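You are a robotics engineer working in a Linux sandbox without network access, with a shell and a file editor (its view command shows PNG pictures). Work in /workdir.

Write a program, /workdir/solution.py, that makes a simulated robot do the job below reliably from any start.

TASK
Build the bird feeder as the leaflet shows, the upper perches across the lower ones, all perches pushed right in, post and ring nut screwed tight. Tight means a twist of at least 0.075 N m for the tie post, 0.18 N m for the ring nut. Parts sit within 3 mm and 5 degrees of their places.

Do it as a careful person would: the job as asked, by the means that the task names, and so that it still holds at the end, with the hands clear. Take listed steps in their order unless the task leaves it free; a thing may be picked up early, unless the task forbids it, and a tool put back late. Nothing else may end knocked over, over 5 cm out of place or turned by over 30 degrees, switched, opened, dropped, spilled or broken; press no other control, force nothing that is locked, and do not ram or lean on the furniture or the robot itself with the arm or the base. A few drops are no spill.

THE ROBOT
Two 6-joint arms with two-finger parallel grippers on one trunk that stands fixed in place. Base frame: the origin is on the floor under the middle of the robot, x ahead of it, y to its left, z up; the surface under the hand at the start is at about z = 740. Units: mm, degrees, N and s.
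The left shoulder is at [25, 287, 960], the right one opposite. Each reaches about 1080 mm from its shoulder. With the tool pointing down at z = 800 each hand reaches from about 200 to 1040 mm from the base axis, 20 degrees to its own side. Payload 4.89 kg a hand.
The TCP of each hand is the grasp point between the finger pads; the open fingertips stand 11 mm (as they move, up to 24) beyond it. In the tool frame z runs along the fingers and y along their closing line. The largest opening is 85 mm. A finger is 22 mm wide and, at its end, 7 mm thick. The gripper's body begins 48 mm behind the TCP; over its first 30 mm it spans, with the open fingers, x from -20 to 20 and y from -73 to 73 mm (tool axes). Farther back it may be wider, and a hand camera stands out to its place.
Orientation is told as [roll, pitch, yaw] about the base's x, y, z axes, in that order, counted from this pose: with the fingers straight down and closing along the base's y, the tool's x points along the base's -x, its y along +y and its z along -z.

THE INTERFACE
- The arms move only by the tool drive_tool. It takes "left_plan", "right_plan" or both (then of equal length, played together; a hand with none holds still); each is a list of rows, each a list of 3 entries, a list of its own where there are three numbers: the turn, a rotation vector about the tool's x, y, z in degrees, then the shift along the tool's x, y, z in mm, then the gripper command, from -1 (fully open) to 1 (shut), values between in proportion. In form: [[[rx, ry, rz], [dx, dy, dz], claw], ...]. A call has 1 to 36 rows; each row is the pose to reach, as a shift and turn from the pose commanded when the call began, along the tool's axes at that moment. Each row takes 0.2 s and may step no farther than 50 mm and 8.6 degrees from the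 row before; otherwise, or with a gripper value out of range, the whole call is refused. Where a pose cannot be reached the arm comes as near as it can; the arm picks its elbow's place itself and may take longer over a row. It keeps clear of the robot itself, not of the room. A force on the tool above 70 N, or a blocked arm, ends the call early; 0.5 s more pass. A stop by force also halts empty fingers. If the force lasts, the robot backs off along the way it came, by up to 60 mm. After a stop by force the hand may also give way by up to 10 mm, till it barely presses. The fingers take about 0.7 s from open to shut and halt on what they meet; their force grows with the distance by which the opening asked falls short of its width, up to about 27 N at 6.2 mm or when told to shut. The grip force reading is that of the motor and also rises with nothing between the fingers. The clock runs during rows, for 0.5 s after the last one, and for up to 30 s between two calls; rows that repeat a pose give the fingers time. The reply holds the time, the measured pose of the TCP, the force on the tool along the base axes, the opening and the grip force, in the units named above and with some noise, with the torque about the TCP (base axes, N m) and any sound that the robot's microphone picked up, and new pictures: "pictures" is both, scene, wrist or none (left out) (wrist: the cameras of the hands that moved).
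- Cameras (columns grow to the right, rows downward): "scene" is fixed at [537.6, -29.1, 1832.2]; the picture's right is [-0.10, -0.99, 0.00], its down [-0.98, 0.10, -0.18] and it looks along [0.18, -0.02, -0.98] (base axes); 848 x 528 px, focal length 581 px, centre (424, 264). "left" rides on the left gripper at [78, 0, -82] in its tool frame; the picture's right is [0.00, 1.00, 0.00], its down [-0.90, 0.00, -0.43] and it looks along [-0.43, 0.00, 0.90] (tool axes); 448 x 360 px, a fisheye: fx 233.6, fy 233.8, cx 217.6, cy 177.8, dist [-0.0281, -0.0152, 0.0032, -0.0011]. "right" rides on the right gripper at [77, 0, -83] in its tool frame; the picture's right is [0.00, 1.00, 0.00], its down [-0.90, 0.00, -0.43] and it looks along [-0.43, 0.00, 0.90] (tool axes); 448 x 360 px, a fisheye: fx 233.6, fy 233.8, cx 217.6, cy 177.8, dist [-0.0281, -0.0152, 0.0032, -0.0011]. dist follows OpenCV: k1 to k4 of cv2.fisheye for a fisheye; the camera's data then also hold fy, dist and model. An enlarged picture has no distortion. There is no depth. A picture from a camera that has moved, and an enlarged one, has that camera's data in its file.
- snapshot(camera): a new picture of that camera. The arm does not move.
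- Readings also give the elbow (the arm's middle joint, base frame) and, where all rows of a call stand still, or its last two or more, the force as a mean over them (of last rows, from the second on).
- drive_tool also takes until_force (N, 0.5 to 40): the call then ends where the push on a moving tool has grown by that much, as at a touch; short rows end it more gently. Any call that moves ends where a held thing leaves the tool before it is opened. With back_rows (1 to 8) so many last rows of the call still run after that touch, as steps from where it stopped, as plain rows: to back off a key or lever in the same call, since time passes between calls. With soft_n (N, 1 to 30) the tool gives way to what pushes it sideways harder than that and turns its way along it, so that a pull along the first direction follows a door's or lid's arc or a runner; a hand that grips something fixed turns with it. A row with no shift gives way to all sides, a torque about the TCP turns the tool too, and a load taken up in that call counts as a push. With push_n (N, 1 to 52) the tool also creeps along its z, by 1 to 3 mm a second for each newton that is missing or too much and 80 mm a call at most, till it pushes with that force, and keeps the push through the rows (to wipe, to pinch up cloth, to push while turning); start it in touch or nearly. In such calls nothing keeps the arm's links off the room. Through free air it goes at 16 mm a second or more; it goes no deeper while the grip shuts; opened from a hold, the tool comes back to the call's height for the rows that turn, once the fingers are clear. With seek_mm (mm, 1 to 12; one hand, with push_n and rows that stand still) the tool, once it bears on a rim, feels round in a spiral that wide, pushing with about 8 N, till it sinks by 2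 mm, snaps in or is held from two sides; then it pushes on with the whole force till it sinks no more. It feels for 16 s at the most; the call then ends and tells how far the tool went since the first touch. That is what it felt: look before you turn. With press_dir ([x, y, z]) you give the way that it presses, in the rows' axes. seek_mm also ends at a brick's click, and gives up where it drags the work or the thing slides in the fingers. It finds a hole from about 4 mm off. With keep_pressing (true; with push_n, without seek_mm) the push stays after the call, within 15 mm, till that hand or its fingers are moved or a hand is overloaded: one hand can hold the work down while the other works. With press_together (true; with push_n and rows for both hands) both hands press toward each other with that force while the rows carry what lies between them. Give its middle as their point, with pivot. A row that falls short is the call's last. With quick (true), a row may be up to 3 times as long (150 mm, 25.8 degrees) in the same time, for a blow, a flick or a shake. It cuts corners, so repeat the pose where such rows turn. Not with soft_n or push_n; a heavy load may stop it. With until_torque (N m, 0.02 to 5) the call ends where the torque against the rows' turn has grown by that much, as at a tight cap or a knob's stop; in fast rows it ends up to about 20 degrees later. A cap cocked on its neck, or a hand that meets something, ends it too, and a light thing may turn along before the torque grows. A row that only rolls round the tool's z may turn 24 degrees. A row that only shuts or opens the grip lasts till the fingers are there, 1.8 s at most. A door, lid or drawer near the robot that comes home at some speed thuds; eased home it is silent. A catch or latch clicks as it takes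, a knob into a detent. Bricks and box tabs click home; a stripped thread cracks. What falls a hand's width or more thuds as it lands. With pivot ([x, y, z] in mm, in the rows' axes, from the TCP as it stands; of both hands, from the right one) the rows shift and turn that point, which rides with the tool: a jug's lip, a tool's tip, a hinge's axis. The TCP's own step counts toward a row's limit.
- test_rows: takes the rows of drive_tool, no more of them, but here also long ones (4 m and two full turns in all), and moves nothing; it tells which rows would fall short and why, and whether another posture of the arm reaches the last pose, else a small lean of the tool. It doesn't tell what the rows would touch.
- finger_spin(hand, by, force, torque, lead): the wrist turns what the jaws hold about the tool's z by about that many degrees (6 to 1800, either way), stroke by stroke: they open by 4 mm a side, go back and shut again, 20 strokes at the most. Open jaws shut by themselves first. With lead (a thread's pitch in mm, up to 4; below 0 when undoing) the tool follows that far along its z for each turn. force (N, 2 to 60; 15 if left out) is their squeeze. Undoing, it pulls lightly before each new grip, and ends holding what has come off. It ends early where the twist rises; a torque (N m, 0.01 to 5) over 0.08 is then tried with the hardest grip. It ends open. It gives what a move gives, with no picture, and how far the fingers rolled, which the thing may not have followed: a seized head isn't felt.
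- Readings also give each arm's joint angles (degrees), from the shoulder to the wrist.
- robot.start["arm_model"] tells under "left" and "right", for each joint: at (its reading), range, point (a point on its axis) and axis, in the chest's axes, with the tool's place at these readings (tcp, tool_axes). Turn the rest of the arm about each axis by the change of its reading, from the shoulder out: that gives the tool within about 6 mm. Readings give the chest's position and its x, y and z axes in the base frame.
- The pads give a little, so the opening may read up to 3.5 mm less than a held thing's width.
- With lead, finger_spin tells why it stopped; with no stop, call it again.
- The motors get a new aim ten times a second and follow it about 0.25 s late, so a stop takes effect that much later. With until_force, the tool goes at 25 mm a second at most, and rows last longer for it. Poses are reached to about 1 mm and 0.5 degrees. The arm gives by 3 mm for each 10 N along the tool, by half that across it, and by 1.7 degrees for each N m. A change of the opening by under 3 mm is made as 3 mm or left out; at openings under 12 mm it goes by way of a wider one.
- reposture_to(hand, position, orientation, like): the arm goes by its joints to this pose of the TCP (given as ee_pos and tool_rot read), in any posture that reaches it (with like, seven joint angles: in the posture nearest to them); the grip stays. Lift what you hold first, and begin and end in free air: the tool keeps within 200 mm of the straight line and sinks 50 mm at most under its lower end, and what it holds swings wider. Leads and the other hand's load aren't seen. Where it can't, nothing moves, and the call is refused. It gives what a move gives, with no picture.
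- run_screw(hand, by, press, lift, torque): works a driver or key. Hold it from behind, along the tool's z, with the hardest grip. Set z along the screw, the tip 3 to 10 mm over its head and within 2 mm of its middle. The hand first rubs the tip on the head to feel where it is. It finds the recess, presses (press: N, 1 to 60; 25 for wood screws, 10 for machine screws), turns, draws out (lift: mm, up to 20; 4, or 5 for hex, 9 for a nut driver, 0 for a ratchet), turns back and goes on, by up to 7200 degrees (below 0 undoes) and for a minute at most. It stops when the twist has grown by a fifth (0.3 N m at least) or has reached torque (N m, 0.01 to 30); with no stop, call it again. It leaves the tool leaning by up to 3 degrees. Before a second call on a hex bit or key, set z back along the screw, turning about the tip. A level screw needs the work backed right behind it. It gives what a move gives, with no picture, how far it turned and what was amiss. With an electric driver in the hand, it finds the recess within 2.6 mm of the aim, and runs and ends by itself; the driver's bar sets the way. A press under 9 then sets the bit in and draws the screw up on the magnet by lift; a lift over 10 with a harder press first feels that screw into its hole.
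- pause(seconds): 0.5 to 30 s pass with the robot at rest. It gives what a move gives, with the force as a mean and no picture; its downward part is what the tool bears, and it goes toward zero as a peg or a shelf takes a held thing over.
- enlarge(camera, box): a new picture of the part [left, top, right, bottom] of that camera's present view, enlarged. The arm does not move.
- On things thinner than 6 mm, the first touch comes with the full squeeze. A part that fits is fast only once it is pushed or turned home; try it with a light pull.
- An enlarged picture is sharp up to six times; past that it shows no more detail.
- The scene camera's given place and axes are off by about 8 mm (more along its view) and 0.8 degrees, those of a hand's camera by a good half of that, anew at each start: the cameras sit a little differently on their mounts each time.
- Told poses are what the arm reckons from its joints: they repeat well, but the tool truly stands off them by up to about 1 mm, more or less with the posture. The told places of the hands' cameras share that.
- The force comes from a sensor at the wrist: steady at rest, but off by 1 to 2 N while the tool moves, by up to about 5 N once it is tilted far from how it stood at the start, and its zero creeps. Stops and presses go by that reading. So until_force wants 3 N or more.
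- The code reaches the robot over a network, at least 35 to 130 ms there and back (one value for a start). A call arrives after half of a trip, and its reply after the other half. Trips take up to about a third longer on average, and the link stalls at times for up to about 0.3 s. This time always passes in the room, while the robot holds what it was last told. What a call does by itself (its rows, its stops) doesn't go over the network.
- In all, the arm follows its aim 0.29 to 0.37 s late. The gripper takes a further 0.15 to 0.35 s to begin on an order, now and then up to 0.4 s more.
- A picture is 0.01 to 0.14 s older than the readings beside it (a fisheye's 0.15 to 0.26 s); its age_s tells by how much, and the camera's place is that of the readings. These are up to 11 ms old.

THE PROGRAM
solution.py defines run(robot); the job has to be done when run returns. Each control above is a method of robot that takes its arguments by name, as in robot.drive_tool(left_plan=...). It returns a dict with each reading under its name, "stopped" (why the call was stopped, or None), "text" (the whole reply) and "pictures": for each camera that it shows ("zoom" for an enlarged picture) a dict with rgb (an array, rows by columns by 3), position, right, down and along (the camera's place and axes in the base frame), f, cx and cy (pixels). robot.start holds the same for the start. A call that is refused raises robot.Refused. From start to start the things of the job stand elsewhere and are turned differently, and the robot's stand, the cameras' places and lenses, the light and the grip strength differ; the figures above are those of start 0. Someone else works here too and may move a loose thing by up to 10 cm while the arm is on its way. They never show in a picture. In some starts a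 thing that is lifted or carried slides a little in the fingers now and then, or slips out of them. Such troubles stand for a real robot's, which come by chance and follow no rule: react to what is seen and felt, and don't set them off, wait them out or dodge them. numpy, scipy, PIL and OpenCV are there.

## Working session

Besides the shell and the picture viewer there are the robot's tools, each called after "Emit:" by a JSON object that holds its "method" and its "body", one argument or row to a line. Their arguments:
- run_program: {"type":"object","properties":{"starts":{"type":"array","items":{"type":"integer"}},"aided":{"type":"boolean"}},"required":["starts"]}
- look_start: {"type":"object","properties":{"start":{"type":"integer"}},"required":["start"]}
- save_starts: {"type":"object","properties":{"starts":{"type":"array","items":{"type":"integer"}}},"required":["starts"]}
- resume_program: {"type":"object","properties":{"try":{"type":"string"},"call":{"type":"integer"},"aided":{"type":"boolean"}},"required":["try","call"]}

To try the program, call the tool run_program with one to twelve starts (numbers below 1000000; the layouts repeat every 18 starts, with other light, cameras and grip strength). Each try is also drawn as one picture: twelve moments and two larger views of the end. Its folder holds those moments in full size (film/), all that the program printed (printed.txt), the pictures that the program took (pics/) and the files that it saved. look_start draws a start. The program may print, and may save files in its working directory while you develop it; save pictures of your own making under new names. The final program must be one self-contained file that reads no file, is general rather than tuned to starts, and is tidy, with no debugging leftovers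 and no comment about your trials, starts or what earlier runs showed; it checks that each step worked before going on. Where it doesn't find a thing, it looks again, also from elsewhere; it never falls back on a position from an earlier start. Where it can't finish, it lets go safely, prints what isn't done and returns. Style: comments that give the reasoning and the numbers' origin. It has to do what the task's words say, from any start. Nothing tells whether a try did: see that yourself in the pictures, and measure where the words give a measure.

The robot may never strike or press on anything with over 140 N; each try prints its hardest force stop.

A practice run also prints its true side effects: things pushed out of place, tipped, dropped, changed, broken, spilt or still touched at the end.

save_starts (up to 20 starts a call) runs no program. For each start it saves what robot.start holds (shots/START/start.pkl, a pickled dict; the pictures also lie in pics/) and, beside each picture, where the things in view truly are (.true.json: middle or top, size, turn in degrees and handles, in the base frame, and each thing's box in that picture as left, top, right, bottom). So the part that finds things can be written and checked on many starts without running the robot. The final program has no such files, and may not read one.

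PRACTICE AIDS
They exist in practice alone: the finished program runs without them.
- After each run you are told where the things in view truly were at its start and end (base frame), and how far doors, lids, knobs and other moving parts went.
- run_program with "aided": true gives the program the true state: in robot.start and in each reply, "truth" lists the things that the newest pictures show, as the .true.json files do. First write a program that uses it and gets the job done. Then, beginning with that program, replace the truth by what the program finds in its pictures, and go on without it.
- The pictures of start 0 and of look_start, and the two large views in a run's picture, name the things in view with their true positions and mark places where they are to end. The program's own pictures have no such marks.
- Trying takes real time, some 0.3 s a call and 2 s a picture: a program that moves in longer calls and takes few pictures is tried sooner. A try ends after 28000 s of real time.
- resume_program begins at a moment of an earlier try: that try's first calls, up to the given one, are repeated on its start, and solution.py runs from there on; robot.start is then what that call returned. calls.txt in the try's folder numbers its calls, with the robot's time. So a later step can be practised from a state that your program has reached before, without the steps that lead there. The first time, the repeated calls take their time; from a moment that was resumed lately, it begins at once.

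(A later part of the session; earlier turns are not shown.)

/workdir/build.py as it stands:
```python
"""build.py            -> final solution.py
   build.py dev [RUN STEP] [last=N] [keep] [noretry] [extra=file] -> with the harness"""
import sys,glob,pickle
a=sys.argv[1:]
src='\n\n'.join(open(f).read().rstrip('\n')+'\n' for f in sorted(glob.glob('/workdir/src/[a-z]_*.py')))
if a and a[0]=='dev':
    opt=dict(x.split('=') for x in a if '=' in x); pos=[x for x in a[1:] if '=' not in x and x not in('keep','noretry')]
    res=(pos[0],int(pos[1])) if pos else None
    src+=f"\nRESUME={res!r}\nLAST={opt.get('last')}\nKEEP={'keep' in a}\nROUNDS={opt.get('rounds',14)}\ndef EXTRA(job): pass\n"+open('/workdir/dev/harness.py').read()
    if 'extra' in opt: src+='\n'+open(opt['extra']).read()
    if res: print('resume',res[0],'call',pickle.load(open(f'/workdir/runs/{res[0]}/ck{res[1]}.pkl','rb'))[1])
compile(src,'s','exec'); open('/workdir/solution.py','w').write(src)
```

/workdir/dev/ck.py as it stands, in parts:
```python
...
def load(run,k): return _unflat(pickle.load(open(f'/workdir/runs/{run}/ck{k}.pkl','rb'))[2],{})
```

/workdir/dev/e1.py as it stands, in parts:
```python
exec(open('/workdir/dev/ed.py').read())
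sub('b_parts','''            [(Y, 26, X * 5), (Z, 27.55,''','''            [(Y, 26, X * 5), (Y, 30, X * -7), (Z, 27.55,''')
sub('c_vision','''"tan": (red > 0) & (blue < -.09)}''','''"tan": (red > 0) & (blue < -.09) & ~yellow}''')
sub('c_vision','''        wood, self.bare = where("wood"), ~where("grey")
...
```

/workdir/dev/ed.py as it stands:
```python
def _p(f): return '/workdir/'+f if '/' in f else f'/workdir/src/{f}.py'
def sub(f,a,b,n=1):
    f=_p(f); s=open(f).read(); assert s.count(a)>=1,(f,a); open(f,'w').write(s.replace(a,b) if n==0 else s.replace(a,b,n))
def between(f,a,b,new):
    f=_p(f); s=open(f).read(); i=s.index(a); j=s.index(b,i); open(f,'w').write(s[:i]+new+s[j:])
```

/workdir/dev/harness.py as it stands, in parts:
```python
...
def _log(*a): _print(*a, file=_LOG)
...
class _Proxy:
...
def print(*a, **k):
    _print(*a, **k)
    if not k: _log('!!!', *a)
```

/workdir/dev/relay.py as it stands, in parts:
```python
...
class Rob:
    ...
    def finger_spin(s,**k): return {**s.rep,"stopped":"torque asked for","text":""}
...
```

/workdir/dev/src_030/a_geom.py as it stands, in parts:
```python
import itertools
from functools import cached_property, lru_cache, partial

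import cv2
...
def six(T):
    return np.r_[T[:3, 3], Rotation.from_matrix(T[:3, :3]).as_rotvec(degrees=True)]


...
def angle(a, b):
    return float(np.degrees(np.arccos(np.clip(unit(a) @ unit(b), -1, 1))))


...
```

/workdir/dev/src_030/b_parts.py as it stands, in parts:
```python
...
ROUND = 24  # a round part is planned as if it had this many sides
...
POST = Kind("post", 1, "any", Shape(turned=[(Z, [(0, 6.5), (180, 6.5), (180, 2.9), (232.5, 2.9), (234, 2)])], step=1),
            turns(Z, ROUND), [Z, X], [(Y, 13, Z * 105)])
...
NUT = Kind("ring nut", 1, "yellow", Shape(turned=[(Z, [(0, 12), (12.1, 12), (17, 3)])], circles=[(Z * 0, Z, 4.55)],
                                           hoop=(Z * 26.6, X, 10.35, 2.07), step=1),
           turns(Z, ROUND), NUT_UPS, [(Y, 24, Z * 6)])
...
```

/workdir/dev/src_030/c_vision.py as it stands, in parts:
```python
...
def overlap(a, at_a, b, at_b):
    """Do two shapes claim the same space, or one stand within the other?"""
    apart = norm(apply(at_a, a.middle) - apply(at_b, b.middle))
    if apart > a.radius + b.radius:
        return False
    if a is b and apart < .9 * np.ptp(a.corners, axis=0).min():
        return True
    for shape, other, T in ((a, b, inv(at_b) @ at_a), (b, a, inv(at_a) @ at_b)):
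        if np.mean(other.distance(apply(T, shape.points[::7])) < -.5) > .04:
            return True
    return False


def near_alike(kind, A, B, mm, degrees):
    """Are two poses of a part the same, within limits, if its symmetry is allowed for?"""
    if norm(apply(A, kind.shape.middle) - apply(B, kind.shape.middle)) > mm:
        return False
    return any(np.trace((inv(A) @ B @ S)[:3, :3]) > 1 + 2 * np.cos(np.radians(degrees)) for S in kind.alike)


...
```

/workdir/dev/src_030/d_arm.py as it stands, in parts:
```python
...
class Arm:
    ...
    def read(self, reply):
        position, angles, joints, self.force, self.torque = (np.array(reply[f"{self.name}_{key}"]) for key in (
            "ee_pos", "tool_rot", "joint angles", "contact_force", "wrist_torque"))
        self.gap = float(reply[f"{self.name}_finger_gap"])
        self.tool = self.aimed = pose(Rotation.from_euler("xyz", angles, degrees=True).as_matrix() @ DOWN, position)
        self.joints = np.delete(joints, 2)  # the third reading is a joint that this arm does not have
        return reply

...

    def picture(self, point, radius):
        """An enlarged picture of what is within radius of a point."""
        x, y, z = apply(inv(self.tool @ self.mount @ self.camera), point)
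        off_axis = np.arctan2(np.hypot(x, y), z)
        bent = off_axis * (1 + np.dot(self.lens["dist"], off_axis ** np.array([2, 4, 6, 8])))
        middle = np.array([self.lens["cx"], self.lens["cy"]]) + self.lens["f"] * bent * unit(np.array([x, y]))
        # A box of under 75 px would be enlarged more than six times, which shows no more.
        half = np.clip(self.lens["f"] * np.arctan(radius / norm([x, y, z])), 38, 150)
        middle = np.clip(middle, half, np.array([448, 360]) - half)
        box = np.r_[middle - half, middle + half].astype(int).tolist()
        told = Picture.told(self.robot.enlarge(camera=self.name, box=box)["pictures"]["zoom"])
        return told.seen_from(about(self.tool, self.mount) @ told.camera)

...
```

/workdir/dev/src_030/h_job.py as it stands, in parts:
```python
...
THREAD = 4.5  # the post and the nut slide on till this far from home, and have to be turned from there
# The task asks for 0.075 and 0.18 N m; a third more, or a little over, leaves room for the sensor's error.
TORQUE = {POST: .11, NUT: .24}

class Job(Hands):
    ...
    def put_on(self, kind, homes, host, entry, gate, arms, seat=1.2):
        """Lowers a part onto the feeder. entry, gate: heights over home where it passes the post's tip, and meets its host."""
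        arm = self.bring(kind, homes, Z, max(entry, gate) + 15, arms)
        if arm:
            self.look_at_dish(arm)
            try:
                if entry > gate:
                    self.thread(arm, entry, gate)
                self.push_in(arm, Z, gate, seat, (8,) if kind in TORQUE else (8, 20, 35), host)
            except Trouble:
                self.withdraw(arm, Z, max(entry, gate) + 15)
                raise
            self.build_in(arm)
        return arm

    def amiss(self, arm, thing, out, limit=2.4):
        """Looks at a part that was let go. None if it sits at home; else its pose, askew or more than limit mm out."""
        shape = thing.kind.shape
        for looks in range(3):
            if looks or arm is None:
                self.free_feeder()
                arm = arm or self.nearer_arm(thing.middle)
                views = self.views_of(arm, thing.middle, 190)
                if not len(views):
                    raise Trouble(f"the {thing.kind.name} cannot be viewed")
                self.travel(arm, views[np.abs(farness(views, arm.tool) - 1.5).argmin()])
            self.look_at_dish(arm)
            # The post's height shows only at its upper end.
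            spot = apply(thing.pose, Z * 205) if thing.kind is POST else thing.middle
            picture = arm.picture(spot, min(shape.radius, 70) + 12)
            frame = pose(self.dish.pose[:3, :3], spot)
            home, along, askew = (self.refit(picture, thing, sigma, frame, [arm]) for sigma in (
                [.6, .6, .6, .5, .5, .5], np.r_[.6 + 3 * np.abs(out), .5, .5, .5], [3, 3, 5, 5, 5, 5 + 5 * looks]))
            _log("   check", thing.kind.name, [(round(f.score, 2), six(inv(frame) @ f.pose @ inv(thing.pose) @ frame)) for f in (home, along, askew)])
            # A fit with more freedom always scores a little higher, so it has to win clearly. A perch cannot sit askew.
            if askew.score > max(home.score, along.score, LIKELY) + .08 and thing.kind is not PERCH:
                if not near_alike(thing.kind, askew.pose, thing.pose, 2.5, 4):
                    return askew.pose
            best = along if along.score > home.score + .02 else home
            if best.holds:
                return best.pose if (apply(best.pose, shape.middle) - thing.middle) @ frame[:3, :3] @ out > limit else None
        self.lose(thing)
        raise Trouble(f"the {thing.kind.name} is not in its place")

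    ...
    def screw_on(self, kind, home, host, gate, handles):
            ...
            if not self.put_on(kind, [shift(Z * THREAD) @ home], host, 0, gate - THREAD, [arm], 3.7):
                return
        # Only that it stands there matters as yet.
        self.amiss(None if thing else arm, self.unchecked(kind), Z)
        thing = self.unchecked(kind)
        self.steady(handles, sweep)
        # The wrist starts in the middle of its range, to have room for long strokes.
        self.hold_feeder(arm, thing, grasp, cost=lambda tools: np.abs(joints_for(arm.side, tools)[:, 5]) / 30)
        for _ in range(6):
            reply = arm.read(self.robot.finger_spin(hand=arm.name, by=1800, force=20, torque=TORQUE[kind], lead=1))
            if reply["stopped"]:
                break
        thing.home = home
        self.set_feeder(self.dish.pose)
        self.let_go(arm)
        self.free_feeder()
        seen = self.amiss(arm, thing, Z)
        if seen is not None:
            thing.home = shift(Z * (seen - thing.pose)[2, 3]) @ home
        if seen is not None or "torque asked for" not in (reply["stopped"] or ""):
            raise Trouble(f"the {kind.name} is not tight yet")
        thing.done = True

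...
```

```bash
cd /workdir; for s in 115 116 120 113; do echo "## $s"; W=260 ./lg 030_start$s 17 | grep -E "finger_spin|check|!!!|left " ; done
```

```text
## 115
 left 1.0 8
 check ring nut [(0.42, array([0.1, -0.9, 1.5, 0. , -0.3, -0. ])), (0.42, array([0.2, -0.9, 1.5, 0. , -0.3, -0. ])), (0.43, array([0.1, -0.9, 1.5, 0.1, -0.5, -0.1]))]
 #581 1366s r finger_spin {'hand': 'right', 'by': 1800, 'force': 20, 'torque': 0.24, 'lead': 1} p[768.4 -107.2 1007.7] r[-0. 0. -134.] F[0.9 -1.2 0. ] g35.2 fingers rolled: 1050.0 strokes: 7
 #582 1431s r finger_spin {'hand': 'right', 'by': 1800, 'force': 20, 'torque': 0.24, 'lead': 1} p[768.5 -107. 1006.1] r[-0. 0. -133.] F[0.8 -0.9 0. ] g35.2 fingers rolled: 900.0 strokes: 6
 #583 1490s r finger_spin {'hand': 'right', 'by': 1800, 'force': 20, 'torque': 0.24, 'lead': 1} p[768.6 -107.4 1005.6] r[0. 0. 10.] F[0.9 -0.9 0. ] g35.2 fingers rolled: 394.0 strokes: 7 stopped: the twist at the wrist rose to the torque asked for
 check ring nut [(0.21, array([-1.2, -0.2, -0.4, 0. , -0. , -0. ])), (0.19, array([-0.4, -0.1, -2.3, 0.1, 0.1, 0. ])), (0.29, array([-2. , -0.5, 1.4, 0.4, -1.4, -0.2]))]
 check ring nut [(0.27, array([-0.1, -0.1, -0.3, 0.1, -0.1, 0. ])), (0.27, array([0.1, 0. , -0.5, 0.1, -0.1, -0. ])), (0.47, array([-0.3, -0.2, -0.2, 0.4, -0.6, -9.2]))]
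!!! ring nut: the ring nut is not tight yet
 check ring nut [(0.25, array([-0.2, -0.2, 0.2, -0.1, -0.2, 0. ])), (0.29, array([-0.5, -0. , 0.8, -0. , -0.2, 0. ])), (0.29, array([-1.1, 0.1, 1.7, -0.2, -0.4, -0.2]))]
 #648 1586s r finger_spin {'hand': 'right', 'by': 1800, 'force': 20, 'torque': 0.24, 'lead': 1} p[771.3 -107.3 1005.9] r[0. 0. 13.] F[1. -1.2 0.3] g35.2 fingers rolled: 0.0 strokes: 2 stopped: the twist at the wrist rose to the torque asked for
 check ring nut [(0.19, array([-0.6, -0.2, -0.2, 0. , -0. , 0. ])), (0.19, array([-0.1, 0. , -2. , -0. , -0.1, -0. ])), (0.38, array([-1.9, -0.6, 2.6, -0.6, -0.3, -7.4]))]
 check ring nut [(0.32, array([-0.5, -0.4, -0. , 0.2, 0.1, -0. ])), (0.32, array([-0.5, -0.4, -0.1, 0.3, 0.1, -0. ])), (0.36, array([-0.5, -0.6, 0.1, 1.2, 0.2, -0.8]))]
## 116
 left 1.2 8
 check ring nut [(0.47, array([-0.3, 0.6, 1.2, 0. , 0.2, -0. ])), (0.48, array([-0.4, 0.6, 1.2, 0. , 0.2, -0. ])), (0.48, array([-0.7, 0.5, 1.2, 0. , 0.2, 0.1]))]
 #554 1376s r finger_spin {'hand': 'right', 'by': 1800, 'force': 20, 'torque': 0.24, 'lead': 1} p[673.9 -60.6 1008.4] r[0. -0. -134.] F[0.1 0.3 0. ] g35.1 fingers rolled: 1050.0 strokes: 7
 #555 1440s r finger_spin {'hand': 'right', 'by': 1800, 'force': 20, 'torque': 0.24, 'lead': 1} p[673.7 -60.9 1006.5] r[-0. 1. -134.] F[0. 0.4 0.2] g35.1 fingers rolled: 900.0 strokes: 6
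 #556 1482s r finger_spin {'hand': 'right', 'by': 1800, 'force': 20, 'torque': 0.24, 'lead': 1} p[673.7 -60.7 1005.1] r[0. 0. -59.] F[-0.2 0.3 0.4] g35.1 fingers rolled: 277.0 strokes: 4 stopped: the twist at the wrist rose to the torque asked for
 check ring nut [(0.38, array([-0. , 0.3, 0.3, 0.1, 0.1, 0. ])), (0.38, array([0.1, 0. , 1. , 0. , 0. , 0. ])), (0.48, array([0.3, -0.2, 1.7, 0.2, 0.3, 10.1]))]
!!! ring nut: the ring nut is not tight yet
 check ring nut [(0.41, array([0.6, -0.6, -0.2, -0.1, -0.1, 0. ])), (0.41, array([0.3, -0.6, -0.8, -0.1, 0. , 0. ])), (0.42, array([0.4, -0.6, -0.7, -0.4, 0.7, -1.7]))]
 #617 1571s r finger_spin {'hand': 'right', 'by': 1800, 'force': 20, 'torque': 0.24, 'lead': 1} p[674.8 -60.8 1007.5] r[-0. 0. 9.] F[0.3 0.2 0.2] g36.5 fingers rolled: 5.0 strokes: 2 stopped: the twist at the wrist rose to the torque asked for
 check ring nut [(0.42, array([0.4, 0.1, 0.1, -0.1, 0.2, 0.1])), (0.42, array([0.6, 0.1, 0.6, -0.1, 0.1, 0.1])), (0.49, array([1.1, 0.1, 1.8, 0.3, -0.1, -3.3]))]
## 120
 left 1.7 8
 check ring nut [(0.3, array([1. , -0. , 0.5, -0.1, -0.1, 0. ])), (0.38, array([0.1, -0.4, 3.4, 0. , 0.2, 0. ])), (0.41, array([0.1, -0.6, 3.7, 0.3, 1.4, 0.3]))]
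 #561 1332s r finger_spin {'hand': 'right', 'by': 1800, 'force': 20, 'torque': 0.24, 'lead': 1} p[665.3 71.1 1008.9] r[-0. -1. -120.] F[-1.5 0.2 -1. ] g35.2 fingers rolled: 1050.0 strokes: 7
 #562 1395s r finger_spin {'hand': 'right', 'by': 1800, 'force': 20, 'torque': 0.24, 'lead': 1} p[665.9 71.5 1005.9] r[-0. -1. -120.] F[-1.1 0.2 -1.3] g35.2 fingers rolled: 900.0 strokes: 6
 #563 1433s r finger_spin {'hand': 'right', 'by': 1800, 'force': 20, 'torque': 0.24, 'lead': 1} p[665.9 71.4 1005.4] r[0. 1. 0.] F[-1.1 -0.2 -1. ] g34.9 fingers rolled: 207.0 strokes: 4 stopped: it turns too hard, or the strokes slip, at about 0.20 N m
 check ring nut [(0.24, array([0.8, -0.2, 0.4, 0. , -0. , -0. ])), (0.29, array([0.2, -0.3, 2.2, 0. , 0.1, 0. ])), (0.47, array([0.2, -0.3, 2.2, -0.2, 0.6, 16.2]))]
!!! ring nut: the ring nut is not tight yet
 check ring nut [(0.35, array([0.1, -0.1, 0.1, -0.1, -0.1, -0. ])), (0.35, array([-0. , -0.1, 0.4, -0.1, -0.2, -0. ])), (0.39, array([-0.3, -0.1, 0.8, -0.2, -1.6, 1.1]))]
 #624 1534s r finger_spin {'hand': 'right', 'by': 1800, 'force': 20, 'torque': 0.24, 'lead': 1} p[666. 71.1 1005.4] r[-0. -0. 28.] F[-1.3 0.2 -1.2] g36.0 fingers rolled: 58.0 strokes: 2 stopped: the twist at the wrist rose to the torque asked for
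 check ring nut [(0.46, array([0.2, -0.3, 0.4, 0.1, -0.3, 0.1])), (0.47, array([-0.2, -0.5, 1.4, 0.1, -0. , -0.1])), (0.49, array([-0.6, -0.7, 2.6, 0. , 0.5, -0.8]))]
## 113
 left 1.3 8
 check ring nut [(0.66, array([0.4, -0.1, 1. , -0.2, 0. , 0. ])), (0.67, array([0.4, -0.1, 1.1, -0.2, 0. , 0. ])), (0.67, array([0.4, -0.1, 1.1, -0.3, 0. , -0. ]))]
 #538 1289s r finger_spin {'hand': 'right', 'by': 1800, 'force': 20, 'torque': 0.24, 'lead': 1} p[777.8 -32. 1008.7] r[-0. 0. -134.] F[-0.6 -0.1 0.3] g36.9 fingers rolled: 1050.0 strokes: 7
 #539 1352s r finger_spin {'hand': 'right', 'by': 1800, 'force': 20, 'torque': 0.24, 'lead': 1} p[778.2 -32. 1005.5] r[0. -0. -135.] F[-0.3 0. 0.4] g36.9 fingers rolled: 900.0 strokes: 6
 #540 1394s r finger_spin {'hand': 'right', 'by': 1800, 'force': 20, 'torque': 0.24, 'lead': 1} p[778.2 -31.9 1004.2] r[-0. -0. -33.] F[-0.1 -0.1 0.3] g35.6 fingers rolled: 254.0 strokes: 4 stopped: the twist at the wrist rose to the torque asked for
 check ring nut [(0.43, array([-0.5, 0.5, 0.2, -0. , 0.2, 0.1])), (0.44, array([-0.4, 0.7, 0.7, -0. , 0.2, 0.1])), (0.46, array([-0.2, 1. , 1.5, 0.2, -0. , -0.1]))]
```

```bash
cd /workdir && W=230 ./lg 030_start116 12 13 | grep -E "===|check|!!!|left |until_force"; ls runs/030_start116
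```

```text
=== 12 perch 3 call 402 sim 984s real
 #407 994s l 15 {'until_force': 5} p[672.8 -58.5 887.2] r[-0. -45. -90.] F[0.1 -1.8 -0.5] g66.7
 #412 1009s r 16 {'until_force': 5} p[722.5 -283.3 779.7] r[-0. -15. 86.] F[0.8 0.1 0.7] g23.5
 #419 1022s r 19 {'until_force': 6} p[672.2 -124.7 881.9] r[-1. -15. 90.] F[1.1 -0.5 0.3] g11.6 STOP: the force on the tool changed by as much as was asked
 left -1.1 6
 #420 1025s r 19 {'until_force': 18} p[672.8 -119.1 881.6] r[-0. -14. 90.] F[0.8 -0.9 0.5] g11.6 STOP: the force on the tool changed by as much as was asked
 check perch [(0.54, array([1.1, 0.1, 0. , -0. , -0. , 0. ])), (0.54, array([1.1, 0.2, -0. , -0. , -0. , -0. ])), (0.55, array([1.1, 0.2, -0.5, -1. , -0.1, -0.1]))]
=== 13 perch 4 call 426 sim 1033s real
 #431 1046s r 16 {'until_force': 5} p[671.4 -58.6 945.5] r[-0. 0. 60.] F[0.3 -0.2 0.2] g22.3
 #435 1058s r 6 {'until_force': 4} p[672.8 -64.1 945.4] r[-0. 0. -120.] F[0. -0.3 -4. ] g12.8
 #443 1078s l 16 {'until_force': 5} p[673.8 -59.2 886.6] r[0. -45. -89.] F[-0.3 -1.4 -0.7] g66.7
 #448 1093s r 15 {'until_force': 5} p[764.6 -286.3 779.4] r[0. -15. 86.] F[0.8 0.1 0.3] g23.5
 #455 1106s r 19 {'until_force': 6} p[673.6 -125.2 881.5] r[-0. -15. 90.] F[1.6 -0.4 1. ] g11.6 STOP: the force on the tool changed by as much as was asked
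 left -0.9 6
 #456 1109s r 19 {'until_force': 18} p[673.6 -120.1 881.6] r[-0. -15. 90.] F[1.8 -0.7 -0.5] g11.6 STOP: the force on the tool changed by as much as was asked
 check perch [(0.53, array([-1.4, -0.1, 0.1, 0. , 0. , 0.6])), (0.53, array([-1.4, -0.1, 0. , 0. , 0. , 0.6])), (0.54, array([-1.4, -0.1, -0.2, 0.5, 0. , 0.7]))]
calls.txt
ck0.pkl
ck1.pkl
ck10.pkl
ck11.pkl
ck12.pkl
ck13.pkl
ck14.pkl
ck15.pkl
ck16.pkl
ck17.pkl
ck18.pkl
ck2.pkl
ck3.pkl
ck4.pkl
ck5.pkl
ck6.pkl
ck7.pkl
ck8.pkl
ck9.pkl
film
film.png
fits
log.txt
pics
printed.txt
solution.py
```

```bash
cd /workdir && W=230 ./lg 030_start116 13 13 | tail -22; W=200 ./lg 030_start116 12 12 | tail -9; ls runs/030_start116/pics | head; ls runs/030_start116/pics | wc -l
```

```text
 #447 1089s r 2 p[763.1 -303. 841.7] r[0. -15. 86.] F[0.9 0.2 0.7] g23.5
 #448 1093s r 15 {'until_force': 5} p[764.6 -286.3 779.4] r[0. -15. 86.] F[0.8 0.1 0.3] g23.5
 #449 1094s r 1 p[764.6 -286.3 779.4] r[0. -15. 86.] F[0.6 0.1 0.3] g11.6
 #450 1097s r 9 p[764.2 -286.2 824.6] r[0. -15. 86.] F[0.8 0.1 -0.1] g11.6
 plan R 1.3 z[-0. 0.3 -1. ] x[0. -1. -0.3]
 #451 1100s r 10 p[674.2 -156.1 881.1] r[0. -15. 90.] F[0.7 0.2 0.1] g11.6
 #452 fit perch 0.38 n131 at [673.5 -142.5 863.5] moved [0.1 0.3 0. -0. 0.3 -0. ] vs truth [-0.5 0.5 0.5]
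 #452 fit perch 0.39 n131 at [673.5 -142.9 863.8] moved [0.3 0.3 -0.5 -0.3 0.6 0.1] vs truth [-0.5 0.1 0.8]
 #453 fit dish 0.58 n522 at [672.2 -63.7 753.9] moved [-1.6 -0.4 -0.2 -0. -0.1 -0.2] vs truth [-0.8 0.3 -0.1]
 #454 1102s r 2 p[673.2 -146.1 881.2] r[0. -15. 90.] F[0.8 0.1 0.1] g11.6
 #455 1106s r 19 {'until_force': 6} p[673.6 -125.2 881.5] r[-0. -15. 90.] F[1.6 -0.4 1. ] g11.6 STOP: the force on the tool changed by as much as was asked
 left -0.9 6
 #456 1109s r 19 {'until_force': 18} p[673.6 -120.1 881.6] r[-0. -15. 90.] F[1.8 -0.7 -0.5] g11.6 STOP: the force on the tool changed by as much as was asked
 #457 1110s r 1 p[672.7 -119.8 881.8] r[-0. -15. 90.] F[0.7 -0.1 0.4] g22.3
 #458 1112s r 9 p[672.4 -137.1 944.1] r[-0. -15. 90.] F[0.8 0.6 -0.1] g22.3
 #459 1114s l 1 p[673.7 -53.1 887. ] r[0. -45. -90.] F[-0.4 -1.9 -1.1] g66.7
 #460 1116s l 9 p[673.4 -7.4 933.8] r[0. -45. -90.] F[0. -2.1 -1.8] g66.7
 #461 fit dish 0.62 n571 at [673. -60. 753.9] moved [0.8 3.7 0. -0.1 -0.1 -0.1] vs truth [-0. 0. -0.1]
 #462 fit perch 0.53 n106 at [674.2 -108.6 863.8] moved [-1.4 -0.1 0.1 0. 0. 0.6] vs truth [-0.8 -0.6 0.8]
 #462 fit perch 0.53 n106 at [674.2 -108.5 863.8] moved [-1.4 -0.1 0. 0. 0. 0.6] vs truth [-0.8 -0.5 0.8]
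 #462 fit perch 0.54 n106 at [674.2 -108.6 863.6] moved [-1.4 -0.1 -0.2 0.5 0. 0.7] vs truth [-0.8 -0.6 0.6]
 check perch [(0.53, array([-1.4, -0.1, 0.1, 0. , 0. , 0.6])), (0.53, array([-1.4, -0.1, 0. , 0. , 0. , 0.6])), (0.54, array([-1.4, -0.1, -0.2, 0.5, 0. , 0.7]))]
 #421 1026s r 1 p[672.7 -119.1 881.6] r[-0. -15. 90.] F[0.3 0. 0.4] g22.3
 #422 1029s r 9 p[673. -135.7 944.8] r[-0. -15. 90.] F[0.4 0.3 0.2] g22.3
 #423 1030s l 1 p[672.9 -52.1 887.6] r[0. -45. -90.] F[-0.6 -1.5 -1.3] g66.7
 #424 1033s l 9 p[673. -6.6 934.2] r[0. -45. -90.] F[-0.2 -1.8 -1.2] g66.7
 #425 fit dish 0.63 n563 at [671.9 -58.8 753.8] moved [0.6 4.4 -0.2 -0.1 -0. -0.1] vs truth [-0.1 0.2 -0.2]
 #426 fit perch 0.54 n105 at [672.6 -107.4 863.7] moved [1.1 0.1 0. -0. -0. 0. ] vs truth [-0.4 -0.4 0.7]
 #426 fit perch 0.54 n105 at [672.6 -107.3 863.6] moved [1.1 0.2 -0. -0. -0. -0. ] vs truth [-0.4 -0.3 0.6]
 #426 fit perch 0.55 n106 at [672.7 -107.4 863.2] moved [1.1 0.2 -0.5 -1. -0.1 -0.1] vs truth [-0.3 -0.4 0.2]
 check perch [(0.54, array([1.1, 0.1, 0. , -0. , -0. , 0. ])), (0.54, array([1.1, 0.2, -0. , -0. , -0. , -0. ])), (0.55, array([1.1, 0.2, -0.5, -1. , -0.1, -0.1]))]
000_left.json
000_left.png
000_right.json
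000_right.png
000_scene.json
000_scene.png
002_zoom.json
002_zoom.png
003_zoom.json
003_zoom.png
484
```

```bash
cd /workdir && W=150 ./lg 030_start116 14 | grep -vE "plan|recognised|fit (port|collar|tube|roof|washer|ring)" | cut -c1-150 | head -120
```

```text
=== 14 tube 2 call 462 sim 1116s real
 #463 1122s r 17 p[350.5 -400.9 979.6] r[0. 0. 0.] F[0.4 0.6 0. ] g22.3
 #464 1128s l 23 p[668.5 111.6 829.6] r[-0. -45. -16.] F[-1.3 0.3 -0.1] g66.7
 #466 1129s l 2 p[667.8 112.4 829.9] r[-0. -45. -16.] F[-1.5 0.8 -0.2] g66.7
 #467 1133s l 16 {'until_force': 5} p[711.4 100.8 783.5] r[0. -45. -16.] F[-1.8 0.3 -0.3] g66.7
 #468 1135s l 1 p[711.3 100.8 783.6] r[0. -45. -16.] F[-1.8 0.2 0.2] g56.0
 #469 1138s l 9 p[711.4 100.6 828.6] r[0. -45. -16.] F[-1.4 1. -1. ] g56.0
 #470 1143s l 20 p[667.3 -57.6 1040.4] r[0. -45. 0.] F[-2. 1.2 0. ] g56.0
 #472 fit dish 0.47 n115 at [673. -60.7 753.4] moved [0. -0.7 -0.5 -0. 0. 0.1] vs truth [0. -0.7 -0.6]
 #473 1144s l 2 p[666.7 -60.4 1028.9] r[0. -45. 1.] F[-1.2 1.2 0.5] g56.0
 #474 fit post 0.35 n161 at [674.1 -60.3 872.4] moved [1.1 -0. -0. 0. -0.1 0. ] vs truth [1.1 -0.3 -0.6]
 #475 1146s l 2 p[668.7 -61. 1028.1] r[1. -45. 0.] F[-1.8 1.5 -0.4] g56.0
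 #476 1150s l 18 {'until_force': 5} p[668.4 -61. 949.9] r[1. -45. 0.] F[-1.4 1. 0.4] g56.0
 #479 1152s l 2 p[669.4 -59. 947. ] r[0. -45. -0.] F[-1.5 1.1 0. ] g56.0
 #480 1155s l 13 {'until_force': 8} p[668.5 -59.9 936.7] r[0. -45. -0.] F[-1.4 1. 1.1] g56.0 STOP: the force on the tool changed by as much as was ask
 left 0.0 8
 #481 1156s l 1 p[668.5 -59.9 936.6] r[0. -45. -0.] F[-1.3 1.1 0.5] g67.6
 #482 1159s l 9 p[623.5 -60.7 982.3] r[0. -45. -0.] F[-1.3 1.5 -0.4] g67.6
 #483 fit dish 0.47 n425 at [673.6 -60.3 753.3] moved [-0.9 -1.1 -0.3 -0. 0. -0. ] vs truth [0.6 -0.3 -0.7]
 check tube [(0.38, array([-0.2, -0.7, 0.3, 0. , -0. , 0.2])), (0.38, array([-0.2, -0.7, 0.3, 0. , -0. , 0.2])), (0.38, array([-0.3, -0.7, 0.3, 0. , -
=== 15 roof call 484 sim 1159s real
 #485 1167s l 25 p[350.7 400.7 980.8] r[-0. 0. 0.] F[0. 0.4 0. ] g67.6
 #486 1172s r 22 p[960.8 -384.3 861.2] r[4. -7. 20.] F[0.4 -0.1 0.5] g22.3
 #487 1173s r 1 p[960.8 -384.4 861.1] r[4. -7. 20.] F[0.2 0.1 0.3] g38.3
 #489 1175s r 2 p[961.2 -385. 860.4] r[4. -7. 21.] F[0.1 0.3 0. ] g38.3
 #490 1178s r 15 {'until_force': 5} p[966.9 -377.3 796.5] r[4. -7. 21.] F[0.6 0. 0. ] g38.3
 #491 1180s r 1 p[966.9 -377.3 796.6] r[4. -7. 20.] F[0.1 0.1 1. ] g28.1
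 #492 1183s r 9 p[967.2 -377.4 841. ] r[4. -7. 20.] F[0.5 0.1 -1.5] g28.1
 #493 1188s r 23 p[676.8 -59.5 1055.8] r[-0. -15. 0.] F[0.3 -0.2 -1. ] g28.1
 #495 fit dish 0.52 n384 at [672.8 -59.9 753.7] moved [-0.8 0.3 0.4 -0. 0. -0.1] vs truth [-0.2 0.1 -0.3]
 #496 1190s r 2 p[676.8 -59.3 1045.6] r[-0. -15. 0.] F[-0.3 -0.3 -1.4] g28.1
 #497 fit post 0.00 n0 at [673. -59.7 872.7] moved [0. 0. 0. 0. 0. 0.] vs truth [0. 0.3 -0.3]
 #498 1191s r 2 p[676.4 -59.2 1044.7] r[-1. -16. 0.] F[0.1 -0.3 -1.3] g28.1
 #499 1194s r 12 {'until_force': 5} p[676. -59.4 997.3] r[-0. -16. 0.] F[-0.6 -0.3 -1.3] g28.1
 #501 fit dish 0.52 n341 at [672.6 -59.8 753.9] moved [-0.2 0.1 0.2 -0. 0. -0. ] vs truth [-0.4 0.2 -0.1]
 #502 1196s r 2 p[676.4 -60.4 995.2] r[0. -16. -0.] F[-1.9 -0.5 -1. ] g28.1
 #503 1199s r 12 {'until_force': 8} p[676.5 -60.1 987.1] r[0. -16. -0.] F[-0.7 -0.7 0.8] g28.1 STOP: the force on the tool changed by as much as was a
 left 1.6 8
 #504 1200s r 1 p[676.9 -59.2 987.3] r[0. -16. -0.] F[-0.1 0. 0. ] g39.1
 #505 1203s r 9 p[659.7 -60.1 1049.4] r[0. -16. -0.] F[-0.2 -0.2 -0.2] g39.1
 #506 fit dish 0.51 n329 at [672.7 -60. 754.1] moved [0.1 -0.2 0.2 -0. 0. -0. ] vs truth [-0.3 0. 0.1]
 check roof [(0.44, array([-0.3, -0.4, 0.9, 0.1, 0.5, -0.1])), (0.45, array([0.4, -0.4, 1.5, 0. , 0.7, -0.1])), (0.45, array([0.5, -0.4, 1.6, 0. , 0.8
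=== 16 washer call 507 sim 1203s real
 #508 1210s r 18 p[674.8 -456.9 839.2] r[0. 1. 45.] F[0.1 0.7 0. ] g39.1
 #509 1211s r 1 p[674.8 -456.9 839.2] r[0. 1. 45.] F[-0.2 0.6 -0.1] g33.1
 #511 1213s r 2 p[672.3 -454.4 841.8] r[-0. -0. 43.] F[0.3 0.4 -0.2] g33.1
 #512 1217s r 16 {'until_force': 5} p[672.4 -454.3 775.6] r[-0. -0. 43.] F[0.1 0.2 0.2] g33.1
 #513 1218s r 1 p[672.4 -454.2 775.6] r[-0. -0. 43.] F[0. 0.1 0.1] g21.5
 #514 1221s r 9 p[672.3 -454.2 820.2] r[-0. -0. 43.] F[0.1 0.2 -0.8] g21.5
 #515 1226s r 19 p[675.5 -59.9 1032.5] r[0. 0. 15.] F[0.4 0.5 0. ] g21.5
 #517 fit dish 0.59 n200 at [673.1 -59.9 753.6] moved [0.4 0.1 -0.5 -0. -0.1 0. ] vs truth [0.1 0.1 -0.4]
 #519 1228s r 2 p[674.2 -59.1 1021.1] r[-1. -0. 15.] F[0.1 0.6 0.2] g21.5
 #520 1233s r 21 {'until_force': 8} p[674.2 -59.8 997.8] r[-0. -0. 15.] F[0. 0. 0.8] g21.5 STOP: the force on the tool changed by as much as was asked
 left -1.2 8
 #521 1234s r 1 p[674.2 -59.8 997.8] r[-0. -0. 15.] F[0. 0. 0.3] g32.5
 #522 1237s r 9 p[673.6 -60.1 1062.7] r[-0. -0. 15.] F[0. -0.3 -0.2] g32.8
 #523 fit dish 0.61 n202 at [673. -60.1 754.2] moved [-1.4 -0.7 -1.2 -0. -0.2 -0.1] vs truth [-0. -0.1 0.2]
 check washer [(0.48, array([-1.8, -0.6, 0.7, 0. , -0.1, 0. ])), (0.36, array([-1.1, -0.5, 2.2, -0. , -0.1, 0. ])), (0.49, array([-1.8, -0.7, 0.5, 0.1
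=== 17 ring nut call 524 sim 1237s real
 #525 1246s r 19 p[348.9 -398.9 979. ] r[0. 0. -0.] F[0.2 0.2 0.2] g32.5
 #526 1251s l 19 p[671.4 23.5 915.6] r[1. -60. -91.] F[0.4 -1.8 -1.7] g67.6
 #527 fit dish 0.46 n535 at [673.8 -60. 754. ] moved [0.8 0.1 -0.3 -0.1 0.4 0.1] vs truth [0.8 -0. -0. ]
 #528 1252s l 2 p[673.4 23.8 915.6] r[-0. -60. -90.] F[-0.3 -2.1 -2.1] g67.6
 #529 1256s l 16 {'until_force': 5} p[674.4 -32.6 883.5] r[-0. -60. -89.] F[0.2 -1.7 -1.6] g67.6
 #530 1258s l 1 p[674.2 -32.5 883.6] r[0. -60. -90.] F[-0.7 -1.6 -1.7] g56.0
 #531 1266s r 26 p[643. -400.1 833.8] r[-2. 32. -150.] F[0.2 -0.5 0.6] g32.5
 #532 1268s r 1 p[643. -400.1 833.9] r[-2. 32. -150.] F[0. -0.3 0.5] g35.7
 #534 1272s r 2 p[640.3 -400.5 832.2] r[-2. 33. -150.] F[0.1 0. 0.8] g35.7
 #535 1276s r 16 {'until_force': 5} p[671. -381.5 777.3] r[-1. 33. -150.] F[0.2 -0.5 0.6] g35.7
 #536 1278s r 1 p[671.1 -381.6 777.6] r[-1. 33. -150.] F[0.9 -0.8 1.7] g23.5
 #537 1280s r 9 p[670.7 -381.4 822.4] r[-1. 33. -150.] F[0.2 -0.7 -0.2] g23.5
 #538 1287s r 28 p[662.4 -74.8 1122. ] r[16. -73. -2.] F[-1.2 -1.4 -0.1] g23.5
 #539 1289s r 8 p[653.5 -64.1 1024.6] r[-2. -75. 18.] F[-1.5 -1.6 0.4] g23.5
 #541 fit dish 0.00 n0 at [673.8 -60. 754. ] moved [-0. 0. 0. 0. 0. 0.] vs truth [0.8 -0. -0. ]
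 #543 1291s r 2 p[653.8 -65.3 1012.8] r[1. -75. 14.] F[-1.6 -1.4 0.7] g23.5
 #544 1294s r 12 {'until_force': 8} p[653.2 -66. 1005.6] r[1. -75. 14.] F[-1.2 -0.8 1.3] g23.5 STOP: the force on the tool changed by as much as was a
 left 1.2 8
 #545 1295s r 1 p[653.1 -65.1 1005.8] r[-0. -74. 15.] F[-1.2 -1.2 0.9] g34.5
 #546 1297s r 9 p[592.8 -81.8 1022.6] r[-0. -74. 15.] F[-1.2 -0.9 0.8] g34.5
 #547 fit dish 0.00 n0 at [672.7 -59.5 754.4] moved [0. -0. -0. 0. 0. 0.] vs truth [-0.3 1.5 0.4]
 check ring nut [(0.47, array([-0.3, 0.6, 1.2, 0. , 0.2, -0. ])), (0.48, array([-0.4, 0.6, 1.2, 0. , 0.2, -0. ])), (0.48, array([-0.7, 0.5, 1.2, 0. , 
 #549 1303s r 22 p[672.7 -57.9 1077.1] r[0. 0. 15.] F[0.3 0.3 -0.1] g34.5
 #550 fit dish 0.55 n197 at [672.9 -60.8 753.7] moved [0.2 -1.4 -0.6 -0. -0.1 -0.1] vs truth [-0.1 0.2 -0.3]
 #551 1305s r 2 p[673.3 -60.1 1075.7] r[-0. -0. 15.] F[-0.1 0.4 -0.2] g34.5
 #552 1308s r 15 {'until_force': 5} p[672.1 -59.6 1011.1] r[-0. 0. 15.] F[0.2 0.3 0.1] g34.5
 #553 1310s r 1 p[672.2 -60.1 1011.3] r[-0. 0. 15.] F[0.5 -2.1 0.4] g24.1
 #554 1376s r finger_spin {'hand': 'right', 'by': 1800, 'force': 20, 'torque': 0.24, 'lead': 1} p[673.9 -60.6 1008.4] r[0. -0. -134.] F[0.1 0.3 0. ] g
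 #555 1440s r finger_spin {'hand': 'right', 'by': 1800, 'force': 20, 'torque': 0.24, 'lead': 1} p[673.7 -60.9 1006.5] r[-0. 1. -134.] F[0. 0.4 0.2] g3
 #556 1482s r finger_spin {'hand': 'right', 'by': 1800, 'force': 20, 'torque': 0.24, 'lead': 1} p[673.7 -60.7 1005.1] r[0. 0. -59.] F[-0.2 0.3 0.4] g3
 #557 1482s r 1 p[673.7 -60.7 1005.1] r[0. 0. -59.] F[-0.2 0.4 0.2] g35.1
 #558 1485s r 9 p[673.4 -61.4 1070.1] r[0. 0. -59.] F[0.1 0.1 0.2] g35.1
 #559 1486s l 1 p[674.3 -32.6 883.3] r[0. -60. -90.] F[0.1 -2.5 -1.7] g66.7
 #560 1489s l 9 p[673.7 23.8 916. ] r[0. -60. -90.] F[0.4 -2.3 -2.4] g66.7
 #561 fit dish 0.41 n171 at [673.1 -60.5 753.9] moved [0.2 0.3 0.2 0. -0. 0.2] vs truth [-0.9 0.5 -0.1]
 check ring nut [(0.38, array([-0. , 0.3, 0.3, 0.1, 0.1, 0. ])), (0.38, array([0.1, 0. , 1. , 0. , 0. , 0. ])), (0.48, array([0.3, -0.2, 1.7, 0.2, 0.3
!!! ring nut: the ring nut is not tight yet
 #563 1491s r pause {'seconds': 0.5} p[673.4 -61.3 1070. ] r[0. 0. -59.] F[0. 0. 0.2] g35.1
 #564 1492s r pause {'seconds': 0.5} p[673.4 -61.3 1070. ] r[0. 0. -59.] F[0. 0.1 0.2] g35.1
 #565 1496s r 19 p[350.5 -400. 980.1] r[-0. -0. -0.] F[0.4 0. 0.6] g35.1
 #566 1502s l 25 p[791.9 149.6 1148.1] r[0. -8. -0.] F[-0.7 0. -0.3] g66.7
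 #567 1504s l 1 p[791.9 149.6 1148.1] r[0. -8. -0.] F[-0.6 0.1 -0.6] g84.7
 #583 1510s l 19 p[350. 398.9 980.8] r[0. 0. 0.] F[-0.1 -0.5 0.3] g84.7
 #584 1514s r 19 p[794.2 -149.7 1147.1] r[0. -8. 0.] F[-0.1 0. 0.6] g35.1
 #585 1516s r 1 p[794.2 -149.9 1147.2] r[0. -8. 0.] F[0. 0. 0.4] g85.3
 #600 fit feeder 0.30 n888 at [675.7 -61.5 880.4] moved [2.4 -1.4 0.3 -0. 0.1 0.2] vs truth [0.7 -1.5 2.4]
 #600 fit feeder 0.36 n258 at [673.5 -60.5 881.6] moved [0.3 -0.3 1.4 0. 0.1 0.1] vs truth [-1.5 -0.5 3.6]
 #601 1522s r 8 p[668.8 -61.6 1090. ] r[0. 0. 0.] F[0.3 -0.3 0.3] g85.3
 #602 fit dish 0.54 n210 at [673.2 -60.9 753.8] moved [-0.2 0. -0.2 -0. -0.1 -0.1] vs truth [-0.8 0.1 -0.2]
 check ring nut [(0.41, array([0.6, -0.6, -0.2, -0.1, -0.1, 0. ])), (0.41, array([0.3, -0.6, -0.8, -0.1, 0. , 0. ])), (0.42, array([0.4, -0.6, -0.7, -
 #604 1532s r 19 p[350.2 -399.8 980.3] r[-0. 0. 0.] F[0.5 0.1 0.5] g85.3
 #605 1537s l 19 p[672.2 22.3 916.5] r[0. -60. -90.] F[0. -1.9 -1.6] g84.7
 #606 1538s l 1 p[672.2 22.3 916.6] r[0. -60. -90.] F[0. -1.9 -1.8] g66.7
 #607 fit dish 0.47 n538 at [674.6 -59.8 753.9] moved [1.4 1.1 0.2 -0.1 0.2 0.1] vs truth [0.6 1.2 -0.1]
 #608 1540s l 2 p[674.9 24. 916.7] r[-0. -60. -90.] F[0. -1.9 -2.4] g66.7
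 #609 1544s l 16 {'until_force': 5} p[675. -33.2 883.2] r[0. -60. -90.] F[0. -1.8 -1.6] g66.7
 #610 1546s l 1 p[674.8 -33. 883.2] r[-0. -60. -90.] F[0. -1.8 -1.5] g56.0
 #611 1550s r 19 p[675.6 -59.3 1072.9] r[0. 0. 15.] F[0.1 -0.2 0.3] g85.3
 #612 1552s r 1 p[675.6 -59.4 1073. ] r[0. 0. 15.] F[0.2 0.1 0.6] g35.1
 #613 fit dish 0.54 n197 at [674.2 -60.6 753.5] moved [-0.5 -0.9 -0.4 -0. -0.1 -0.1] vs truth [0.2 0.4 -0.5]
 #614 1554s r 2 p[674.9 -59.8 1073. ] r[-0. -0. 15.] F[0.3 -0.5 0.3] g35.1
```

View /workdir/runs/030_start116/film.png

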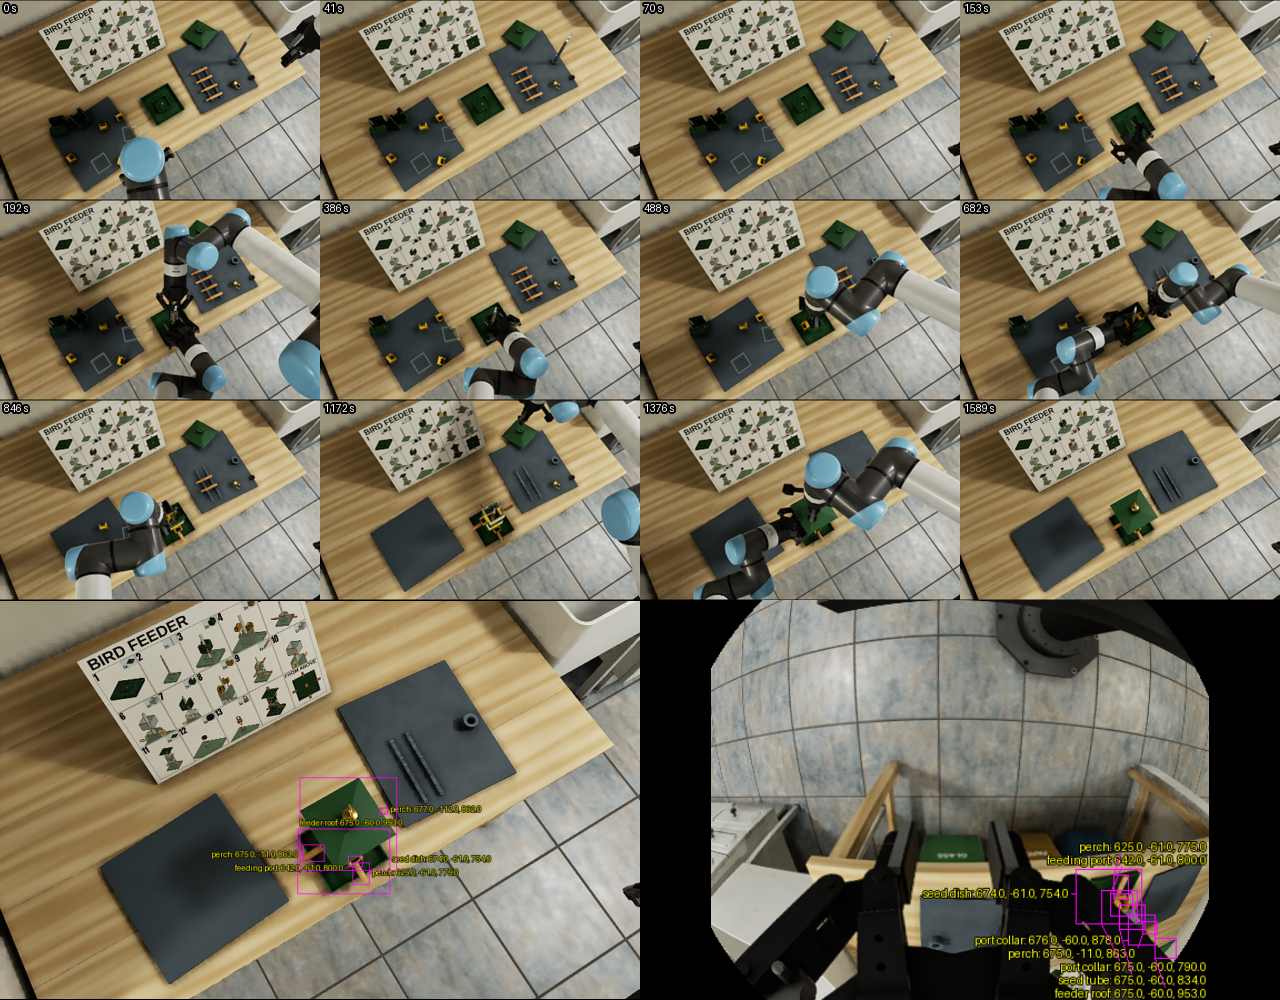

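```bash
cd /workdir && python3 - <<'E'
exec(open('/workdir/dev/ed.py').read())
sub('c_vision','''        return False
    return any(np.trace(''','''        return False
    if len(kind.alike) == ROUND:
        axis = six(kind.alike[1])[3:]
        return angle(A[:3, :3] @ axis, B[:3, :3] @ axis) < degrees
    return any(np.trace(''')
sub('h_job','''                if not near_alike(thing.kind, askew.pose, thing.pose, 2.5, 4):
                    return askew.pose
''','''                return None if near_alike(thing.kind, askew.pose, thing.pose, limit, 4) else askew.pose
''')
sub('h_job','''# The task asks for 0.075 and 0.18 N m; a third more, or a little over, leaves room for the sensor's error.
TORQUE = {POST: .11, NUT: .24}''','''TIGHT = {POST: .075, NUT: .18}  # N m, as the task asks''')
sub('h_job','(8,) if kind in TORQUE','(8,) if kind in TIGHT')
between('h_job','''        for _ in range(6):
            reply = arm.read(self.robot.finger_spin''','''        thing.home = home
''','''        tight = arm.tighten(TIGHT[kind])
''')
sub('h_job','''if seen is not None or "torque asked for" not in (reply["stopped"] or ""):''','''if seen is not None or not tight:''')
sub('d_arm','''    def picture(self, point, radius):''','''    def tighten(self, torque):
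        """Spins what the jaws hold down a thread of 1 mm pitch; tells whether the twist rose well above torque."""
        stalls = 0
        for _ in range(7):  # a call makes about three turns, and the threads take about six
            # A good third more leaves room for the sensor's error.
            stop = self.read(self.robot.finger_spin(hand=self.name, by=1800, force=20, torque=1.2 * torque + .022, lead=1))["stopped"]
            stalls += bool(stop)
            if "torque asked for" in (stop or ""):
                return True
            if stalls == 3:
                # A weak grip slips before that, and the reply tells at what twist.
                return any(float(twist) > 1.1 * torque for twist in re.findall(r"about ([\\d.]+) N m", stop))
        return False

    def picture(self, point, radius):''')
sub('a_geom','import itertools\n','import itertools\nimport re\n')
E
cat > dev/x_perch.py <<'E'
_getattr0 = _Proxy.__getattr__
def _getattr1(s, name):
    g = _getattr0(s, name)
    def h(**kw):
        r = g(**kw)
        if name in ('drive_tool', 'finger_spin'):
            T = s._r.snapshot(camera='scene').get('truth') or []
            _log('     perches', [t['centre'] for t in T if t['name'] == 'perch'], [t['centre'] for t in T if t['name'] == 'port collar'])
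        return r
    return h
_Proxy.__getattr__ = _getattr1
E
python3 build.py dev 030_start116 14 extra=dev/x_perch.py; python3 -c "
import json;print(json.load(open('/workdir/shots/116/pics/000_scene.true.json'))['things'][3])"
```

```text
resume 030_start116 call 462
{'name': 'perch', 'centre': [682.0, -268.0, 762.0], 'size': [75.0, 12.0, 12.0], 'yaw': -94.0, 'tilt': 0, 'foot_top_z': [756.0, 768.0], 'box': [545, 242, 590, 267]}
```

Emit:
{"method": "resume_program", "body": {
  "try": "030_start116",
  "call": 462,
  "aided": true
}}

```text
start 116: the program ran to its end; ended at 1524 s after 172 calls; force stops 0; side effects: none; picture: runs/031_start116/film.png
truly, at the start (base frame, mm): seed dish middle [763.0, -71.0, 754.0], turned -89.0 degrees; port collar middle [886.0, 324.0, 776.0], turned -106.0 degrees; feeding port middle [644.0, 179.0, 763.0], turned -133.0 degrees; perch middle [682.0, -268.0, 762.0], turned -94.0 degrees; feeding port middle [750.0, 338.0, 763.0], turned -77.0 degrees; perch middle [724.0, -271.0, 762.0], turned -94.0 degrees; seed tube middle [716.0, 98.0, 769.0], turned 74.0 degrees; port collar middle [867.0, 239.0, 781.0], turned -164.0 degrees; feeding port middle [797.0, 103.0, 763.0], turned -180.0 degrees; perch middle [766.0, -273.0, 762.0], turned -94.0 degrees; feeding port middle [799.0, 177.0, 763.0], turned -14.0 degrees; perch middle [808.0, -276.0, 762.0], turned -94.0 degrees; seed tube middle [673.0, 245.0, 769.0], turned 5.0 degrees; feeder roof middle [960.0, -379.0, 763.0], turned -69.0 degrees; rain washer middle [673.0, -455.0, 753.0], turned -40.0 degrees; tie post middle [771.0, -434.0, 866.0], turned -94.0 degrees
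truly, at the end (base frame, mm): seed dish middle [674.0, -60.0, 754.0], turned 90.0 degrees; port collar middle [675.0, -59.0, 878.0], turned -90.0 degrees; feeding port middle [641.0, -60.0, 800.0], turned -180.0 degrees; perch middle [625.0, -60.0, 775.0], turned -179.0 degrees; feeding port middle [707.0, -60.0, 800.0], turned 0.0 degrees; perch middle [675.0, -10.0, 863.0], turned 91.0 degrees; seed tube middle [675.0, -59.0, 922.0], turned 90.0 degrees; port collar middle [674.0, -60.0, 790.0], turned 0.0 degrees; feeding port middle [675.0, -26.0, 888.0], turned 90.0 degrees; perch middle [676.0, -108.0, 863.0], turned -89.0 degrees; feeding port middle [676.0, -92.0, 888.0], turned -90.0 degrees; perch middle [724.0, -59.0, 775.0], turned 1.0 degrees; seed tube middle [675.0, -59.0, 834.0], turned 90.0 degrees; feeder roof middle [674.0, -60.0, 953.0], turned -90.0 degrees; rain washer middle [674.0, -60.0, 975.0], turned -67.0 degrees; tie post middle [674.0, -60.0, 873.0], turned -108.0 degrees
```

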